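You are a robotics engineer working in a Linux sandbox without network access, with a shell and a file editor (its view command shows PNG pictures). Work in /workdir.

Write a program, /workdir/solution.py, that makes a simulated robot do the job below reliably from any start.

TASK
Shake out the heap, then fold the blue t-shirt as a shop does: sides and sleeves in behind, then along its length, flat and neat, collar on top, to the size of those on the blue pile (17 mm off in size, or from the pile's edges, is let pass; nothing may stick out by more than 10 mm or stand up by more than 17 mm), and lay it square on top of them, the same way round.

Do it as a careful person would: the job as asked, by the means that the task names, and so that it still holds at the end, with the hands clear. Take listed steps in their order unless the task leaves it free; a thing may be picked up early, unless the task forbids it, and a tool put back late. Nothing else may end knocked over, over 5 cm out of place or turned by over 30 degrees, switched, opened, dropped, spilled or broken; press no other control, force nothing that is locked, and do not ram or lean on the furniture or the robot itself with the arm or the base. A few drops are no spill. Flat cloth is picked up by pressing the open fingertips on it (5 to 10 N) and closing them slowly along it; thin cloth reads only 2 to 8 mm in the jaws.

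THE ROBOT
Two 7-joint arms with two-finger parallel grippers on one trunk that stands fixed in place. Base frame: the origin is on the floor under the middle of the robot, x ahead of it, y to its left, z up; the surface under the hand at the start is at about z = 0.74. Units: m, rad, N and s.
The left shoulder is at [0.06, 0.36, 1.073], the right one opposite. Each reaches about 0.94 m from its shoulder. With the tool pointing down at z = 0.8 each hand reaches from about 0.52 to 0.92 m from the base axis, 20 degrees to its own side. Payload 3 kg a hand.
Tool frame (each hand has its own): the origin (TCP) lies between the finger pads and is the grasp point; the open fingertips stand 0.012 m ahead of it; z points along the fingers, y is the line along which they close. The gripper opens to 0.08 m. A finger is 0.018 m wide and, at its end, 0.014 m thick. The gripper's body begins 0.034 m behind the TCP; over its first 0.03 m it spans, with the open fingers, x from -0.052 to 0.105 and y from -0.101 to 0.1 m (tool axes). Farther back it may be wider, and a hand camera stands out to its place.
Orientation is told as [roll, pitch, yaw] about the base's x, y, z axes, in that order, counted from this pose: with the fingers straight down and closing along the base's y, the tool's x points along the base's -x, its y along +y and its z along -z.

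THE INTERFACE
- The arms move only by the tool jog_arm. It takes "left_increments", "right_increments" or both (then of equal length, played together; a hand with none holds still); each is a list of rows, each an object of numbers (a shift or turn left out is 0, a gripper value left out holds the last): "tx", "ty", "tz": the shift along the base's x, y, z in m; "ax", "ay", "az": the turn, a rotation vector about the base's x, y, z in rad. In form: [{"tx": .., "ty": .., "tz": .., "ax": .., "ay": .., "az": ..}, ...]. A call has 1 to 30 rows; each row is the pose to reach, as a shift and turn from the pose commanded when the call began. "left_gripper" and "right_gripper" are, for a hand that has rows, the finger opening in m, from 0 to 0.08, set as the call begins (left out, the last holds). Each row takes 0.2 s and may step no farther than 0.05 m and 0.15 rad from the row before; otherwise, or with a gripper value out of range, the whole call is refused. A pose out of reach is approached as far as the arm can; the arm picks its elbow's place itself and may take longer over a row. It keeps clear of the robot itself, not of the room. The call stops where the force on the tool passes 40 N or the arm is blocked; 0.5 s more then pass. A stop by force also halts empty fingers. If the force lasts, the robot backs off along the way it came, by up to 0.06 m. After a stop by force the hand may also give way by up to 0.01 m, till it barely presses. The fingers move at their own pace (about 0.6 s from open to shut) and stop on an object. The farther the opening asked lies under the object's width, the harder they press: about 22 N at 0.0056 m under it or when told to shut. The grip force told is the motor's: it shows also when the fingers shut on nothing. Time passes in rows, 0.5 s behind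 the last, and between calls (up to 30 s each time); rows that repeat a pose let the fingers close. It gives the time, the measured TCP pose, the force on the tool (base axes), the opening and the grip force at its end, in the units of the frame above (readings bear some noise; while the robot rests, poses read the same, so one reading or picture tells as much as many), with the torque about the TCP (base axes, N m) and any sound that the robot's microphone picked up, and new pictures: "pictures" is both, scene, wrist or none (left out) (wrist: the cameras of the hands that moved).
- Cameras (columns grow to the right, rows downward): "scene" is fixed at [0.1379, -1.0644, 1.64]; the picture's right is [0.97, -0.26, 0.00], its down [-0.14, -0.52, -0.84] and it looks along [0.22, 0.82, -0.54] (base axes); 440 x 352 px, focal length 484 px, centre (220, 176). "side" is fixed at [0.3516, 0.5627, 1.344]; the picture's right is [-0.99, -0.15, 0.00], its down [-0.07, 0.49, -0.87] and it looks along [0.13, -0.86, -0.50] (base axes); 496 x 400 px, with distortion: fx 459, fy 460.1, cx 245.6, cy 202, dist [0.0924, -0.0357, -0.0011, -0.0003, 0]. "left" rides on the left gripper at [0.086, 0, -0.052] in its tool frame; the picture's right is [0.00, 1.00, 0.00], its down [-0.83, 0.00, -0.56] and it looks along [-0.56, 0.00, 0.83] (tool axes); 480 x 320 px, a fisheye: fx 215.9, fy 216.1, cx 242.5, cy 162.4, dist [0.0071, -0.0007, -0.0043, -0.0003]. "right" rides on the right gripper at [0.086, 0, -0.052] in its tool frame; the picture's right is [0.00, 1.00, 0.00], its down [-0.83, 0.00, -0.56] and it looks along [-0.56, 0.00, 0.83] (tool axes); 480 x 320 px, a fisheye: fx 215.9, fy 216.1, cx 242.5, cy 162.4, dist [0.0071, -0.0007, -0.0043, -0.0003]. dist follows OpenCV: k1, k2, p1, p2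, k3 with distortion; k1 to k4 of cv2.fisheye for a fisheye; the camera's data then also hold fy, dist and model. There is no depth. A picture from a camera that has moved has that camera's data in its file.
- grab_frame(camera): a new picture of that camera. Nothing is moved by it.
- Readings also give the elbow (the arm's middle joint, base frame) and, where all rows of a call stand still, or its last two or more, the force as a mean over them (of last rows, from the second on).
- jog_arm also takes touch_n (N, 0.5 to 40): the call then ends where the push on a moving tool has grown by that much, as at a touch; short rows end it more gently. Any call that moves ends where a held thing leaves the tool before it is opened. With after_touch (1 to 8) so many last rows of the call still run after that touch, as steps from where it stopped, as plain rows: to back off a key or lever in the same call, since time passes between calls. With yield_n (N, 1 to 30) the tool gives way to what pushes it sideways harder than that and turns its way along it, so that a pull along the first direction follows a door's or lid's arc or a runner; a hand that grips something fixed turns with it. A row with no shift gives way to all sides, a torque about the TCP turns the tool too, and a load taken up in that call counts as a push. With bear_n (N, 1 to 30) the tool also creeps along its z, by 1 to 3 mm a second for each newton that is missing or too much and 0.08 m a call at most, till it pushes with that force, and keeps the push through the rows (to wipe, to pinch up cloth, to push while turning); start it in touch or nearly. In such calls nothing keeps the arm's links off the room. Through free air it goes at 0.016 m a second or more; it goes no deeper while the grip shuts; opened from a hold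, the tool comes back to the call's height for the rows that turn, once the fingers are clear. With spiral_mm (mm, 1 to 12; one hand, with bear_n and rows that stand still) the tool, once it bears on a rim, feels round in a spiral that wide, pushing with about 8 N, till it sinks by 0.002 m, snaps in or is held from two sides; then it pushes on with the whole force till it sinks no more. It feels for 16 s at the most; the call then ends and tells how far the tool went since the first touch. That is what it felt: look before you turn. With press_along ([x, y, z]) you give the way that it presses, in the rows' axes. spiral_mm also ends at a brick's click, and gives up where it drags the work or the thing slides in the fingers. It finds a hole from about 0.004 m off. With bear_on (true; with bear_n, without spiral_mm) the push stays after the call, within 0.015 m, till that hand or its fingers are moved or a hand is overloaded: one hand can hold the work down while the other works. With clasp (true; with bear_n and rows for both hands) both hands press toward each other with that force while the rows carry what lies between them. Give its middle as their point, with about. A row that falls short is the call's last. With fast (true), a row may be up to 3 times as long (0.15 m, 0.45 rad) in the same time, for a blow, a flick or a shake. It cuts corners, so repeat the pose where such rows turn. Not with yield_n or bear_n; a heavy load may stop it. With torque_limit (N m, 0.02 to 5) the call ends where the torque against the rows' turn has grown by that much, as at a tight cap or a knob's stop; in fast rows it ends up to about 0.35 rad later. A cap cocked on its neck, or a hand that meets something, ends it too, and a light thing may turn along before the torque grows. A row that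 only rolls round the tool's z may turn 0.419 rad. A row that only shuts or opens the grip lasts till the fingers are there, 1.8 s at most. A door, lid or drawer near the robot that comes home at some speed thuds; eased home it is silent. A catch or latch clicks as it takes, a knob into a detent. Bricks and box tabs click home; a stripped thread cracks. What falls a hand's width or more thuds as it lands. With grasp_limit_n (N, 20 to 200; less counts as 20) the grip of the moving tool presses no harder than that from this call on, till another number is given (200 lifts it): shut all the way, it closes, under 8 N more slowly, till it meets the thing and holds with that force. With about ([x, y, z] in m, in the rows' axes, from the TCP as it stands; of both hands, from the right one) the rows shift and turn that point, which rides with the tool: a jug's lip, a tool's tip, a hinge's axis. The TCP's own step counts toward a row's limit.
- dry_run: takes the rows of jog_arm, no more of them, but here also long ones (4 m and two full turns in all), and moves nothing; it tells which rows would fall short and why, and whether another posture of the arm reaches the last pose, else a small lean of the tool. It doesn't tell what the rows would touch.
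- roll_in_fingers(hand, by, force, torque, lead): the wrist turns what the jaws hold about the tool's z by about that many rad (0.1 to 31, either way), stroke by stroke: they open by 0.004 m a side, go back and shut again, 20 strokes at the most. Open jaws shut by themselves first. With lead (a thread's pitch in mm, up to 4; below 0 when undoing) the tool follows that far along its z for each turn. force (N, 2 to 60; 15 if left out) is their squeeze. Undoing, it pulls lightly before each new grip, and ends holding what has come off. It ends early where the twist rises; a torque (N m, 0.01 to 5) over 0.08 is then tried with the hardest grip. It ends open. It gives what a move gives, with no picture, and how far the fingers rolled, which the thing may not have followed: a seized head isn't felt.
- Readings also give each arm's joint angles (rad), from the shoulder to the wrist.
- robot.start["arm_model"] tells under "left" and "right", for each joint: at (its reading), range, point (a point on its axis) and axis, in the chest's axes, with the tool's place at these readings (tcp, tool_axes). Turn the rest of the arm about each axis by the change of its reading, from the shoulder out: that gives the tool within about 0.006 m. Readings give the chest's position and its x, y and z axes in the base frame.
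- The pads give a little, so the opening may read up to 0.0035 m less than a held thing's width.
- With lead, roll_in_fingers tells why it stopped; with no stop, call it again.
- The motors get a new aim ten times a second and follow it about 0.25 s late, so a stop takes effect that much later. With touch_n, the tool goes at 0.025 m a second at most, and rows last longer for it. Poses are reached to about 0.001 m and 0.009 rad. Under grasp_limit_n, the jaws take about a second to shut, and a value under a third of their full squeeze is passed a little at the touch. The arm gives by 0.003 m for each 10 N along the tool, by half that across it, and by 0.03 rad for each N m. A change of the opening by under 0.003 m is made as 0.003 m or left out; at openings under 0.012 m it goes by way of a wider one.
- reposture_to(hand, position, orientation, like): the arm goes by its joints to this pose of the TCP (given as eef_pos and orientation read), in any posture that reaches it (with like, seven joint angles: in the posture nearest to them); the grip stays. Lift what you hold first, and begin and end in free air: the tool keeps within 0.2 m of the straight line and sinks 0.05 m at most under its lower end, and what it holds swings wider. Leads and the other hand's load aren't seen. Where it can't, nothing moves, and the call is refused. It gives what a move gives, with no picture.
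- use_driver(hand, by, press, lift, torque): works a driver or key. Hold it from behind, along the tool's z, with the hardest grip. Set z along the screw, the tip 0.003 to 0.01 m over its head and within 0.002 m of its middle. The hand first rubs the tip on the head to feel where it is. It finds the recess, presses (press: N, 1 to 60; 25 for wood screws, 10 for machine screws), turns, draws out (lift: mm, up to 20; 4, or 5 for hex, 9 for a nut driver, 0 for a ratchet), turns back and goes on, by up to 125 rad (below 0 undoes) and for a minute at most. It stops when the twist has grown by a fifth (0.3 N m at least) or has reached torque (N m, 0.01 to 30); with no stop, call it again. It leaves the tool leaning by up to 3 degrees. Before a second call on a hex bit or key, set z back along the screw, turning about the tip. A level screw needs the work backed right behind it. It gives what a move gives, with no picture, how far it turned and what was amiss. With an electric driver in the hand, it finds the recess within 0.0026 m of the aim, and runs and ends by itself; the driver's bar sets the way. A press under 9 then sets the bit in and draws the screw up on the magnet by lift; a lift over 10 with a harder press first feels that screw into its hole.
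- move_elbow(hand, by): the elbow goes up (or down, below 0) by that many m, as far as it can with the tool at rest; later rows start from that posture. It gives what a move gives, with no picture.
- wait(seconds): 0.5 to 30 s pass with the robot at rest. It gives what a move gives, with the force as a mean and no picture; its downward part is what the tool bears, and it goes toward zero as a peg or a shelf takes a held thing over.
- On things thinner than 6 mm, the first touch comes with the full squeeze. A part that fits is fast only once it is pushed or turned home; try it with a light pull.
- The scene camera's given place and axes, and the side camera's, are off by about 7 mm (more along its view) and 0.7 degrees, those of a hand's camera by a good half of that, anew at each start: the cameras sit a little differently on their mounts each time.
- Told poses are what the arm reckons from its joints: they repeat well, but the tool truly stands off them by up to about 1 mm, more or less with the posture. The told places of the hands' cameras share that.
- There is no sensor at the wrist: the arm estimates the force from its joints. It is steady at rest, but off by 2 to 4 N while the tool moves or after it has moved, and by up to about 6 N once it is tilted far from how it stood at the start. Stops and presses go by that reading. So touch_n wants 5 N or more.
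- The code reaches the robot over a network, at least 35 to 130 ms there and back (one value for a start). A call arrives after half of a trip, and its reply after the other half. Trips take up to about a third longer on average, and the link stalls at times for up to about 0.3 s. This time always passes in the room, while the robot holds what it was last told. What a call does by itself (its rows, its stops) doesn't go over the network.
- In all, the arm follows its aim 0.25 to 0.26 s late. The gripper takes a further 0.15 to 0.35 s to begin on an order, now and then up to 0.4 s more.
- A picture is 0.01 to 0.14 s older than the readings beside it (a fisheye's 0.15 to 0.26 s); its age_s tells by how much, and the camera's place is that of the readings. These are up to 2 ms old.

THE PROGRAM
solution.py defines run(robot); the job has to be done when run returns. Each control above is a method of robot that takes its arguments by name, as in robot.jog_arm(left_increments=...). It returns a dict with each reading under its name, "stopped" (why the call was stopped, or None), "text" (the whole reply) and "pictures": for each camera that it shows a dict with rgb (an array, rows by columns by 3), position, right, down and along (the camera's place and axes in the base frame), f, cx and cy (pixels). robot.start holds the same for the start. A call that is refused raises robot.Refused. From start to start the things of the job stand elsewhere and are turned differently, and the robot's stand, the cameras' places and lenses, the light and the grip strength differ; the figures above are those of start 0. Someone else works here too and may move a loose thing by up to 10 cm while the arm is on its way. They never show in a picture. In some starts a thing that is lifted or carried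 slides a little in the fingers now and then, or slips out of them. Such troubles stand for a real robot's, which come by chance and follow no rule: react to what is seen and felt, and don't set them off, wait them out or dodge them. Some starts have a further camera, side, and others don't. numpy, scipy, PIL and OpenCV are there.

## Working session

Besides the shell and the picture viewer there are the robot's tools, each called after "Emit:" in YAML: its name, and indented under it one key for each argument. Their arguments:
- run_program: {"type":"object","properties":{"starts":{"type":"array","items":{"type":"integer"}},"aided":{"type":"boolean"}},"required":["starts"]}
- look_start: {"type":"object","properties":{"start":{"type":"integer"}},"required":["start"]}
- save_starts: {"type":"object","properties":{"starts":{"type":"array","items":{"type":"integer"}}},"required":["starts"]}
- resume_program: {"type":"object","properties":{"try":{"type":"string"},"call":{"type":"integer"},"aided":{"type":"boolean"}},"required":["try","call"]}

Start 0 reads:
time: 0.0
left_eef_pos: [0.6634, 0.1063, 1.0775]
left_orientation: [0.0, 0.002, 0.0]
left_contact_force: [0.0, 0.0, 0.0]
left_wrist_torque: [0.0, 0.0, 0.0]
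left_width: 0.08
left_finger_force: 0.0
left_joint angles: [0.281, 0.328, 0.136, 1.614, -0.047, 1.204, 0.428]
left_elbow: [0.2289, 0.3, 1.346]
right_eef_pos: [0.5093, -0.4209, 1.0177]
right_orientation: [0.0, 0.0, 0.002]
right_contact_force: [0.0, 0.0, 0.0]
right_wrist_torque: [0.0, 0.0, 0.0]
right_width: 0.08
right_finger_force: 0.1
right_joint angles: [-0.145, -0.215, 0.009, 2.457, 0.002, 0.899, -0.138]
right_elbow: [0.0731, -0.361, 1.3989]
chest position: [-0.0001, 0.0003, 1.0729]
chest axes: [[1.0, 0.0004, 0.0], [-0.0004, 1.0, 0.0], [0.0, 0.0, 1.0]]
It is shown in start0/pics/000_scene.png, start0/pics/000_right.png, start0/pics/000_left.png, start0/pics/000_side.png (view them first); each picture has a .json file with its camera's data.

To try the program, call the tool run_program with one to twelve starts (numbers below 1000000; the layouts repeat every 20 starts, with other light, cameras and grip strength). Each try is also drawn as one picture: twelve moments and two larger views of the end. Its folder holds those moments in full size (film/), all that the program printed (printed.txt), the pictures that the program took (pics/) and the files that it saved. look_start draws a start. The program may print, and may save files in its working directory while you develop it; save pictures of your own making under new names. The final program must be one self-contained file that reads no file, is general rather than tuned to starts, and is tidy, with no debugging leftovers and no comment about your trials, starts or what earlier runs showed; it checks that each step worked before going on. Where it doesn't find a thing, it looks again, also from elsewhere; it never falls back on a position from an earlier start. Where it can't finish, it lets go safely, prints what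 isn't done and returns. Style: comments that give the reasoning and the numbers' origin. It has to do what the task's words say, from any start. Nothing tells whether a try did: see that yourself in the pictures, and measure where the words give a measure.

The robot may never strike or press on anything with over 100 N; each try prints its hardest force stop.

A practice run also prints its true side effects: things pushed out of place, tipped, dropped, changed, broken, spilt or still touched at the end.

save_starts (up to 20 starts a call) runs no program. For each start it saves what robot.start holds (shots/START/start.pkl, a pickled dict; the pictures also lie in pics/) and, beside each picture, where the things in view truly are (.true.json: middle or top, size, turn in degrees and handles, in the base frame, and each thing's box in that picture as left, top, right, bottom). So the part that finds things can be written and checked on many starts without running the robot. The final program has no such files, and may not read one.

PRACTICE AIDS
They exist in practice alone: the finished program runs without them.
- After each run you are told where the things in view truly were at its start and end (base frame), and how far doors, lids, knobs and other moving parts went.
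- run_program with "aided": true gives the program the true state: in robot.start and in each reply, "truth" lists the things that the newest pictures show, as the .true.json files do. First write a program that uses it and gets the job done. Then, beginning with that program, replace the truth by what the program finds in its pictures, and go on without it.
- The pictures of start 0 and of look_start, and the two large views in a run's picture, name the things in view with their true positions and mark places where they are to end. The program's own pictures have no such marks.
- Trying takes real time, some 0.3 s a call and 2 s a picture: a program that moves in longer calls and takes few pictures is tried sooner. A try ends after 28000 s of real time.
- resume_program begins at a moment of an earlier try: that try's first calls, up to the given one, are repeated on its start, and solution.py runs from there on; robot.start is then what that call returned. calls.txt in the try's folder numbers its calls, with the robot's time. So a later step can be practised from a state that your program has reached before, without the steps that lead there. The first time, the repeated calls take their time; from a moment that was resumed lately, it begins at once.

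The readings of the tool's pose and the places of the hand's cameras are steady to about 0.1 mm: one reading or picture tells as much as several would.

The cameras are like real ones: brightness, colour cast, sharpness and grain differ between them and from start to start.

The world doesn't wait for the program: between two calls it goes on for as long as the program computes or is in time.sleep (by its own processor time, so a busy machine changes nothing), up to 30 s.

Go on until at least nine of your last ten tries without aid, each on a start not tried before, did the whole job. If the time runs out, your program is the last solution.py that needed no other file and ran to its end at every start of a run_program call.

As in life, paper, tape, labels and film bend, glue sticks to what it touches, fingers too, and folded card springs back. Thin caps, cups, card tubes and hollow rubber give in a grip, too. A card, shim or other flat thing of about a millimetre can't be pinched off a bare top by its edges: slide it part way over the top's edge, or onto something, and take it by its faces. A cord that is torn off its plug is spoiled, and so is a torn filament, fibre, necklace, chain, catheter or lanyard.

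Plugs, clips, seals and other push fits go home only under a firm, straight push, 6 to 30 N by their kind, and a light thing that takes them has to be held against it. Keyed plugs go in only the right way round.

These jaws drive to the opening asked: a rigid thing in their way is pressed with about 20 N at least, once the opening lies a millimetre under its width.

```bash
cd /workdir; ls -laR . | head -50; nproc; free -g; python3 -c "import numpy, scipy, cv2, PIL; print(numpy.__version__, scipy.__version__, cv2.__version__, PIL.__version__)"; pip list 2>/dev/null
```

```text
.:
total 16
drwxr-xr-x  4 agent agent 4096 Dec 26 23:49 .
drwxr-xr-x 22 root  root  4096 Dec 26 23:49 ..
drwxr-xr-x  2 agent agent 4096 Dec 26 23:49 pics
drwxr-xr-x  3 agent agent 4096 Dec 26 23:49 start0

./pics:
total 8
drwxr-xr-x 2 agent agent 4096 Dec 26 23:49 .
drwxr-xr-x 4 agent agent 4096 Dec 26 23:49 ..

./start0:
total 12
drwxr-xr-x 3 agent agent 4096 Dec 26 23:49 .
drwxr-xr-x 4 agent agent 4096 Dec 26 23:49 ..
drwxr-xr-x 2 agent agent 4096 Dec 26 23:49 pics

./start0/pics:
total 960
drwxr-xr-x 2 agent agent   4096 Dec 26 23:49 .
drwxr-xr-x 3 agent agent   4096 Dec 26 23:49 ..
-rw-r--r-- 1 agent agent    271 Jan  1  1970 000_left.json
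-rw-r--r-- 1 agent agent 169333 Jan  1  1970 000_left.png
-rw-r--r-- 1 agent agent    275 Jan  1  1970 000_right.json
-rw-r--r-- 1 agent agent 213577 Jan  1  1970 000_right.png
-rw-r--r-- 1 agent agent    195 Jan  1  1970 000_scene.json
-rw-r--r-- 1 agent agent 257804 Jan  1  1970 000_scene.png
-rw-r--r-- 1 agent agent    276 Jan  1  1970 000_side.json
-rw-r--r-- 1 agent agent 309553 Jan  1  1970 000_side.png
2
               total        used        free      shared  buff/cache   available
Mem:               3           0           3           0           0           3
Swap:              0           0           0
2.3.5 1.16.1 4.12.0 12.3.0
```

View /workdir/start0/pics/000_scene.png

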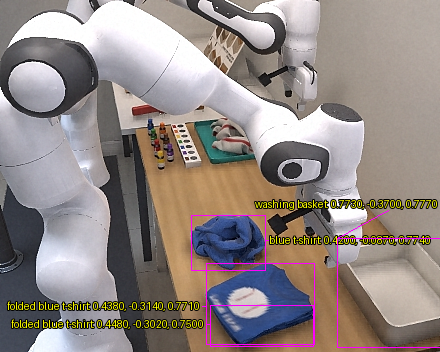

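View /workdir/start0/pics/000_right.png

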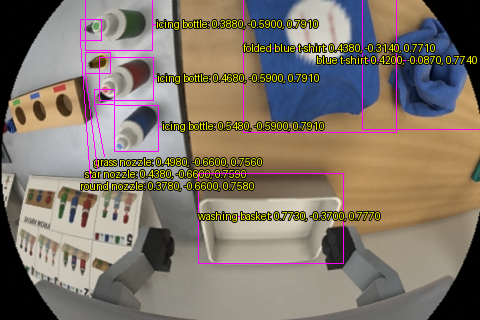

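View /workdir/start0/pics/000_left.png

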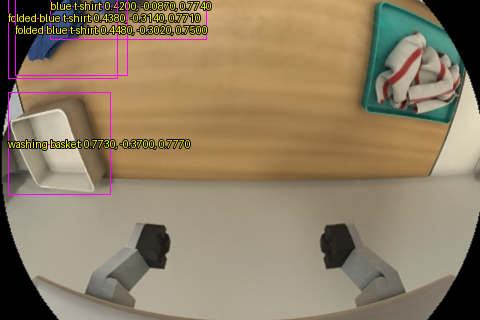

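View /workdir/start0/pics/000_side.png

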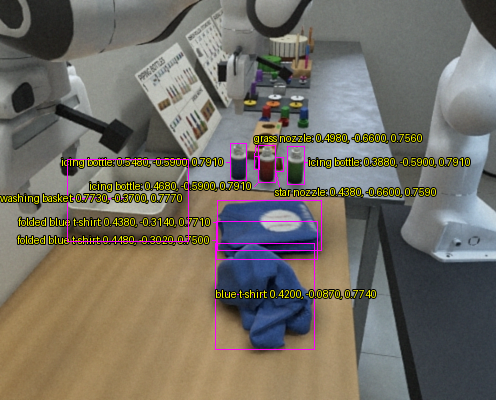

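Emit:
save_starts:
  starts: [0,1,2,3,4,5,6,7,8,9,10,11,12,13,14,15,16,17,18,19]

```text
shots/0: start.pkl, pics/000_scene.true.json, pics/000_right.true.json, pics/000_left.true.json, pics/000_side.true.json
shots/1: start.pkl, pics/000_scene.true.json, pics/000_right.true.json, pics/000_left.true.json, pics/000_side.true.json
shots/2: start.pkl, pics/000_scene.true.json, pics/000_right.true.json, pics/000_left.true.json, pics/000_side.true.json
shots/3: start.pkl, pics/000_scene.true.json, pics/000_right.true.json, pics/000_left.true.json, pics/000_side.true.json
shots/4: start.pkl, pics/000_scene.true.json, pics/000_right.true.json, pics/000_left.true.json, pics/000_side.true.json
shots/5: start.pkl, pics/000_scene.true.json, pics/000_right.true.json, pics/000_left.true.json, pics/000_side.true.json
shots/6: start.pkl, pics/000_scene.true.json, pics/000_right.true.json, pics/000_left.true.json, pics/000_side.true.json
shots/7: start.pkl, pics/000_scene.true.json, pics/000_right.true.json, pics/000_left.true.json, pics/000_side.true.json
shots/8: start.pkl, pics/000_scene.true.json, pics/000_right.true.json, pics/000_left.true.json, pics/000_side.true.json
shots/9: start.pkl, pics/000_scene.true.json, pics/000_right.true.json, pics/000_left.true.json, pics/000_side.true.json
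shots/10: start.pkl, pics/000_scene.true.json, pics/000_right.true.json, pics/000_left.true.json, pics/000_side.true.json
shots/11: start.pkl, pics/000_scene.true.json, pics/000_right.true.json, pics/000_left.true.json, pics/000_side.true.json
shots/12: start.pkl, pics/000_scene.true.json, pics/000_right.true.json, pics/000_left.true.json, pics/000_side.true.json
shots/13: start.pkl, pics/000_scene.true.json, pics/000_right.true.json, pics/000_left.true.json, pics/000_side.true.json
shots/14: start.pkl, pics/000_scene.true.json, pics/000_right.true.json, pics/000_left.true.json, pics/000_side.true.json
shots/15: start.pkl, pics/000_scene.true.json, pics/000_right.true.json, pics/000_left.true.json, pics/000_side.true.json
shots/16: start.pkl, pics/000_scene.true.json, pics/000_right.true.json, pics/000_left.true.json, pics/000_side.true.json
shots/17: start.pkl, pics/000_scene.true.json, pics/000_right.true.json, pics/000_left.true.json, pics/000_side.true.json
shots/18: start.pkl, pics/000_scene.true.json, pics/000_right.true.json, pics/000_left.true.json, pics/000_side.true.json
shots/19: start.pkl, pics/000_scene.true.json, pics/000_right.true.json, pics/000_left.true.json, pics/000_side.true.json
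```

```bash
cd /workdir; cat start0/pics/*.json; echo; ls -R shots | head -40; python3 --version; which gcc g++ cc clang; python3 -c "
import pkgutil
print([m.name for m in pkgutil.iter_modules() if not m.name.startswith('_')])"
```

```text
{"position": [0.5767, 0.1055, 1.129], "right": [-0.0015, 1.0, 0.0006], "down": [0.8274, 0.001, 0.5615], "along": [0.5615, 0.0013, -0.8274], "f": 215.9, "cx": 242.5, "cy": 162.4, "fy": 216.1, "dist": [0.0071, -0.0007, -0.0043, -0.0003], "model": "fisheye", "age_s": 0.212}{"position": [0.4232, -0.4213, 1.0701], "right": [-0.0018, 1.0, -0.0002], "down": [0.8264, 0.0016, 0.5631], "along": [0.5631, 0.0009, -0.8264], "f": 215.9, "cx": 242.5, "cy": 162.4, "fy": 216.1, "dist": [0.0071, -0.0007, -0.0043, -0.0003], "model": "fisheye", "age_s": 0.188}{"position": [0.1379, -1.0644, 1.64], "right": [0.9656, -0.2601, 0.0], "down": [-0.1394, -0.5175, -0.8442], "along": [0.2195, 0.8152, -0.536], "f": 483.6, "cx": 220.0, "cy": 176.0, "age_s": 0.11}{"position": [0.3516, 0.5627, 1.344], "right": [-0.9887, -0.1496, 0.0], "down": [-0.0747, 0.4938, -0.8664], "along": [0.1296, -0.8566, -0.4994], "f": 459.0, "cx": 245.6, "cy": 202.0, "fy": 460.1, "dist": [0.0924, -0.0357, -0.0011, -0.0003, 0], "model": "radial", "age_s": 0.1}
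shots:
0
1
10
11
12
13
14
15
16
17
18
19
2
3
4
5
6
7
8
9

shots/0:
pics
start.pkl

shots/0/pics:
000_left.json
000_left.png
000_left.true.json
000_right.json
000_right.png
000_right.true.json
000_scene.json
000_scene.png
000_scene.true.json
000_side.json
000_side.png
000_side.true.json

Python 3.13.15
['cv2', 'robot_link', 'abc', 'antigravity', 'argparse', 'ast', 'asyncio', 'base64', 'bdb', 'bisect', 'bz2', 'cProfile', 'calendar', 'cmd', 'code', 'codecs', 'codeop', 'collections', 'colorsys', 'compileall', 'concurrent', 'configparser', 'contextlib', 'contextvars', 'copy', 'copyreg', 'csv', 'ctypes', 'curses', 'dataclasses', 'datetime', 'dbm', 'decimal', 'difflib', 'dis', 'doctest', 'email', 'encodings', 'ensurepip', 'enum', 'filecmp', 'fileinput', 'fnmatch', 'fractions', 'ftplib', 'functools', 'genericpath', 'getopt', 'getpass', 'gettext', 'glob', 'graphlib', 'gzip', 'hashlib', 'heapq', 'hmac', 'html', 'http', 'idlelib', 'imaplib', 'importlib', 'inspect', 'io', 'ipaddress', 'json', 'keyword', 'linecache', 'locale', 'logging', 'lzma', 'mailbox', 'mimetypes', 'modulefinder', 'multiprocessing', 'netrc', 'ntpath', 'nturl2path', 'numbers', 'opcode', 'operator', 'optparse', 'os', 'pathlib', 'pdb', 'pickle', 'pickletools', 'pkgutil', 'platform', 'plistlib', 'poplib', 'posixpath', 'pprint', 'profile', 'pstats', 'pty', 'py_compile', 'pyclbr', 'pydoc', 'pydoc_data', 'queue', 'quopri', 'random', 're', 'reprlib', 'rlcompleter', 'runpy', 'sched', 'secrets', 'selectors', 'shelve', 'shlex', 'shutil', 'signal', 'site', 'smtplib', 'socket', 'socketserver', 'sqlite3', 'sre_compile', 'sre_constants', 'sre_parse', 'ssl', 'stat', 'statistics', 'string', 'stringprep', 'struct', 'subprocess', 'symtable', 'sysconfig', 'tabnanny', 'tarfile', 'tempfile', 'test', 'textwrap', 'this', 'threading', 'timeit',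 'tkinter', 'token', 'tokenize', 'tomllib', 'trace', 'traceback', 'tracemalloc', 'tty', 'turtle', 'turtledemo', 'types', 'typing', 'unittest', 'urllib', 'uuid', 'venv', 'warnings', 'wave', 'weakref', 'webbrowser', 'wsgiref', 'xml', 'xmlrpc', 'zipapp', 'zipfile', 'zipimport', 'zoneinfo', 'array', 'binascii', 'cmath', 'fcntl', 'grp', 'math', 'mmap', 'pyexpat', 'readline', 'resource', 'select', 'syslog', 'termios', 'unicodedata', 'xxlimited', 'xxlimited_35', 'xxsubtype', 'zlib', 'OpenGL', 'PIL', 'absl', 'etils', 'fsspec', 'glfw', 'importlib_resources', 'mujoco', 'numpy', 'scipy', 'typing_extensions', 'zipp']which: no gcc in (/usr/local/sbin:/usr/local/bin:/usr/sbin:/usr/bin:/sbin:/bin)
which: no g++ in (/usr/local/sbin:/usr/local/bin:/usr/sbin:/usr/bin:/sbin:/bin)
which: no cc in (/usr/local/sbin:/usr/local/bin:/usr/sbin:/usr/bin:/sbin:/bin)
which: no clang in (/usr/local/sbin:/usr/local/bin:/usr/sbin:/usr/bin:/sbin:/bin)
```

```bash
cd /workdir; python3 -c "
import pickle, json
s=pickle.load(open('shots/0/start.pkl','rb'))
for k,v in s.items():
    if k=='pictures':
        for c,p in v.items():
            print(c,{a:(b.shape if hasattr(b,'shape') and a=='rgb' else b) for a,b in p.items()})
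    else: print(k,':',v)
"; cat shots/0/pics/000_scene.true.json; echo; cat shots/0/pics/000_side.true.json
```

```text
stopped : None
text : time: 0.0
left_eef_pos: [0.6634, 0.1063, 1.0775]
left_orientation: [0.0, 0.002, 0.0]
left_contact_force: [0.0, 0.0, 0.0]
left_wrist_torque: [0.0, 0.0, 0.0]
left_width: 0.08
left_finger_force: 0.0
left_joint angles: [0.281, 0.328, 0.136, 1.614, -0.047, 1.204, 0.428]
left_elbow: [0.2289, 0.3, 1.346]
right_eef_pos: [0.5093, -0.4209, 1.0177]
right_orientation: [0.0, 0.0, 0.002]
right_contact_force: [0.0, 0.0, 0.0]
right_wrist_torque: [0.0, 0.0, 0.0]
right_width: 0.08
right_finger_force: 0.1
right_joint angles: [-0.145, -0.215, 0.009, 2.457, 0.002, 0.899, -0.138]
right_elbow: [0.0731, -0.361, 1.3989]
chest position: [-0.0001, 0.0003, 1.0729]
chest axes: [[1.0, 0.0004, 0.0], [-0.0004, 1.0, 0.0], [0.0, 0.0, 1.0]]
time : 0.0
left_eef_pos : [0.6634, 0.1063, 1.0775]
left_orientation : [0.0, 0.002, 0.0]
left_contact_force : [0.0, 0.0, 0.0]
left_wrist_torque : [0.0, 0.0, 0.0]
left_width : 0.08
left_finger_force : 0.0
left_joint angles : [0.281, 0.328, 0.136, 1.614, -0.047, 1.204, 0.428]
left_elbow : [0.2289, 0.3, 1.346]
right_eef_pos : [0.5093, -0.4209, 1.0177]
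right_orientation : [0.0, 0.0, 0.002]
right_contact_force : [0.0, 0.0, 0.0]
right_wrist_torque : [0.0, 0.0, 0.0]
right_width : 0.08
right_finger_force : 0.1
right_joint angles : [-0.145, -0.215, 0.009, 2.457, 0.002, 0.899, -0.138]
right_elbow : [0.0731, -0.361, 1.3989]
chest position : [-0.0001, 0.0003, 1.0729]
chest axes : [[1.0, 0.0004, 0.0], [-0.0004, 1.0, 0.0], [0.0, 0.0, 1.0]]
scene {'position': array([ 0.1379, -1.0644,  1.64  ]), 'right': array([ 0.9656, -0.2601,  0.    ]), 'down': array([-0.1394, -0.5175, -0.8442]), 'along': array([ 0.2195,  0.8152, -0.536 ]), 'f': 483.6, 'cx': 220.0, 'cy': 176.0, 'age_s': 0.11, 'rgb': (352, 440, 3)}
right {'position': array([ 0.4232, -0.4213,  1.0701]), 'right': array([-1.8e-03,  1.0e+00, -2.0e-04]), 'down': array([0.8264, 0.0016, 0.5631]), 'along': array([ 0.5631,  0.0009, -0.8264]), 'f': 215.9, 'cx': 242.5, 'cy': 162.4, 'fy': 216.1, 'dist': array([ 0.0071, -0.0007, -0.0043, -0.0003]), 'model': 'fisheye', 'age_s': 0.188, 'rgb': (320, 480, 3)}
left {'position': array([0.5767, 0.1055, 1.129 ]), 'right': array([-1.5e-03,  1.0e+00,  6.0e-04]), 'down': array([0.8274, 0.001 , 0.5615]), 'along': array([ 0.5615,  0.0013, -0.8274]), 'f': 215.9, 'cx': 242.5, 'cy': 162.4, 'fy': 216.1, 'dist': array([ 0.0071, -0.0007, -0.0043, -0.0003]), 'model': 'fisheye', 'age_s': 0.212, 'rgb': (320, 480, 3)}
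side {'position': array([0.3516, 0.5627, 1.344 ]), 'right': array([-0.9887, -0.1496,  0.    ]), 'down': array([-0.0747,  0.4938, -0.8664]), 'along': array([ 0.1296, -0.8566, -0.4994]), 'f': 459.0, 'cx': 245.6, 'cy': 202.0, 'fy': 460.1, 'dist': array([ 0.0924, -0.0357, -0.0011, -0.0003,  0.    ]), 'model': 'radial', 'age_s': 0.1, 'rgb': (400, 496, 3)}
arm_model : {'left': {'at': [0.28187, 0.32742, 0.13561, 1.61495, -0.04677, 1.20358, 0.42761], 'range': [[-2.86234, 2.86234], [-1.72788, 1.72788], [-2.86234, 2.86234], [0.10472, 3.03687], [-2.86234, 2.86234], [-0.57596, 3.12414], [-3.64774, 2.07694]], 'point': [[0.06, 0.36, 0.0], [0.06, 0.36, 0.0], [0.1576, 0.3317, 0.2992], [0.2289, 0.2995, 0.2729], [0.5835, 0.1423, 0.2115], [0.5835, 0.1423, 0.2115], [0.6635, 0.1059, 0.1043]], 'axis': [[0.0, 0.0, -1.0], [0.2781, 0.9606, 0.0], [-0.309, 0.0895, -0.9468], [0.3986, 0.9161, -0.0435], [-0.849, 0.3865, 0.3602], [0.4143, 0.9101, 0.0001], [0.0011, -0.0006, 1.0]], 'slides': [False, False, False, False, False, False, False], 'tcp': [0.6634, 0.1059, 0.0043], 'tool_axes': [[-1.0, -0.0003, 0.0011], [-0.0003, 1.0, 0.0006], [-0.0011, 0.0006, -1.0]]}, 'right': {'at': [-0.14416, -0.21468, 0.00873, 2.45725, 0.00209, 0.89815, -0.13736], 'range': [[-2.86234, 2.86234], [-1.72788, 1.72788], [-2.86234, 2.86234], [0.10472, 3.03687], [-2.86234, 2.86234], [-0.57596, 3.12414], [-3.64774, 2.07694]], 'point': [[0.06, -0.36, 0.0], [0.06, -0.36, 0.0], [-0.0066, -0.3503, 0.3087], [0.0733, -0.3612, 0.3263], [0.4219, -0.409, 0.1519], [0.4219, -0.409, 0.1519], [0.5091, -0.4211, 0.045]], 'axis': [[0.0, 0.0, 1.0], [0.1436, 0.9896, 0.0], [-0.2108, 0.0306, 0.977], [0.1351, 0.9908, -0.0019], [0.7754, -0.1069, -0.6224], [0.1364, 0.9907, -0.0002], [0.0007, -0.0003, -1.0]], 'slides': [False, False, False, False, False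, False, False], 'tcp': [0.5092, -0.4211, -0.055], 'tool_axes': [[-1.0, -0.0006, -0.0007], [-0.0006, 1.0, -0.0003], [0.0007, -0.0003, -1.0]]}}
{"time_s": 0.0, "things": [{"name": "blue t-shirt", "centre": [0.42, -0.087, 0.774], "corners": [[0.328, -0.045, 0.762], [0.409, -0.18, 0.75], [0.512, -0.125, 0.786], [0.412, 0.031, 0.75]], "top_z": 0.854, "own_corners": [[0.409, -0.12, 0.741], [0.398, -0.063, 0.742], [0.411, 0.026, 0.741], [0.463, -0.14, 0.741]], "lies_open": 0.18, "neck": [0.415, -0.062, 0.797], "box": [191, 215, 265, 270]}, {"name": "folded blue t-shirt", "centre": [0.438, -0.314, 0.771], "size": [0.189, 0.229, 0.021], "yaw": -75.0, "tilt": 0, "foot_top_z": [0.761, 0.782], "box": [206, 263, 314, 344]}, {"name": "icing bottle", "centre": [0.548, -0.59, 0.791], "size": [0.044, 0.044, 0.102], "yaw": -90.0, "tilt": 0, "foot_top_z": [0.74, 0.842]}, {"name": "icing bottle", "centre": [0.468, -0.59, 0.791], "size": [0.044, 0.044, 0.102], "yaw": -90.0, "tilt": 0, "foot_top_z": [0.74, 0.842]}, {"name": "folded blue t-shirt", "centre": [0.448, -0.302, 0.75], "size": [0.189, 0.229, 0.021], "yaw": -77.0, "tilt": 0, "foot_top_z": [0.738, 0.762], "box": [210, 305, 313, 346]}, {"name": "icing bottle", "centre": [0.388, -0.59, 0.791], "size": [0.044, 0.044, 0.102], "yaw": -90.0, "tilt": 0, "foot_top_z": [0.74, 0.842]}, {"name": "grass nozzle", "centre": [0.498, -0.66, 0.756], "size": [0.026, 0.026, 0.033], "yaw": -90.0, "tilt": 0, "foot_top_z": [0.74, 0.773]}, {"name": "star nozzle", "centre": [0.438, -0.66, 0.759], "size": [0.026, 0.026, 0.038], "yaw": -90.0, "tilt": 0, "foot_top_z": [0.74, 0.778]}, {"name": "washing basket", "centre": [0.773, -0.37, 0.777], "size": [0.25, 0.21, 0.075], "yaw": -90.0, "tilt": 0, "foot_top_z": [0.74, 0.815], "box": [337, 238, 440, 347]}, {"name":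 "round nozzle", "centre": [0.378, -0.66, 0.758], "size": [0.026, 0.026, 0.036], "yaw": -90.0, "tilt": 0, "foot_top_z": [0.74, 0.776]}]}
{"time_s": 0.0, "things": [{"name": "blue t-shirt", "centre": [0.42, -0.087, 0.774], "corners": [[0.328, -0.045, 0.762], [0.409, -0.18, 0.75], [0.512, -0.125, 0.786], [0.412, 0.031, 0.75]], "top_z": 0.854, "own_corners": [[0.409, -0.12, 0.741], [0.398, -0.063, 0.742], [0.411, 0.026, 0.741], [0.463, -0.14, 0.741]], "lies_open": 0.18, "neck": [0.415, -0.062, 0.797], "box": [215, 243, 314, 349]}, {"name": "folded blue t-shirt", "centre": [0.438, -0.314, 0.771], "size": [0.189, 0.229, 0.021], "yaw": -75.0, "tilt": 0, "foot_top_z": [0.761, 0.782], "box": [217, 200, 321, 250]}, {"name": "icing bottle", "centre": [0.548, -0.59, 0.791], "size": [0.044, 0.044, 0.102], "yaw": -90.0, "tilt": 0, "foot_top_z": [0.74, 0.842], "box": [230, 143, 246, 180]}, {"name": "icing bottle", "centre": [0.468, -0.59, 0.791], "size": [0.044, 0.044, 0.102], "yaw": -90.0, "tilt": 0, "foot_top_z": [0.74, 0.842], "box": [258, 145, 275, 182]}, {"name": "folded blue t-shirt", "centre": [0.448, -0.302, 0.75], "size": [0.189, 0.229, 0.021], "yaw": -77.0, "tilt": 0, "foot_top_z": [0.738, 0.762], "box": [216, 221, 317, 259]}, {"name": "icing bottle", "centre": [0.388, -0.59, 0.791], "size": [0.044, 0.044, 0.102], "yaw": -90.0, "tilt": 0, "foot_top_z": [0.74, 0.842], "box": [287, 146, 304, 184]}, {"name": "grass nozzle", "centre": [0.498, -0.66, 0.756], "size": [0.026, 0.026, 0.033], "yaw": -90.0, "tilt": 0, "foot_top_z": [0.74, 0.773], "box": [254, 156, 259, 169]}, {"name": "star nozzle", "centre": [0.438, -0.66, 0.759], "size": [0.026, 0.026, 0.038], "yaw": -90.0, "tilt": 0, "foot_top_z": [0.74, 0.778], "box": [275, 157, 283, 171]}, {"name": "washing basket", "centre": [0.773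, -0.37, 0.777], "size": [0.25, 0.21, 0.075], "yaw": -90.0, "tilt": 0, "foot_top_z": [0.74, 0.815], "box": [67, 159, 188, 241]}, {"name": "round nozzle", "centre": [0.378, -0.66, 0.758], "size": [0.026, 0.026, 0.036], "yaw": -90.0, "tilt": 0, "foot_top_z": [0.74, 0.776]}]}
```

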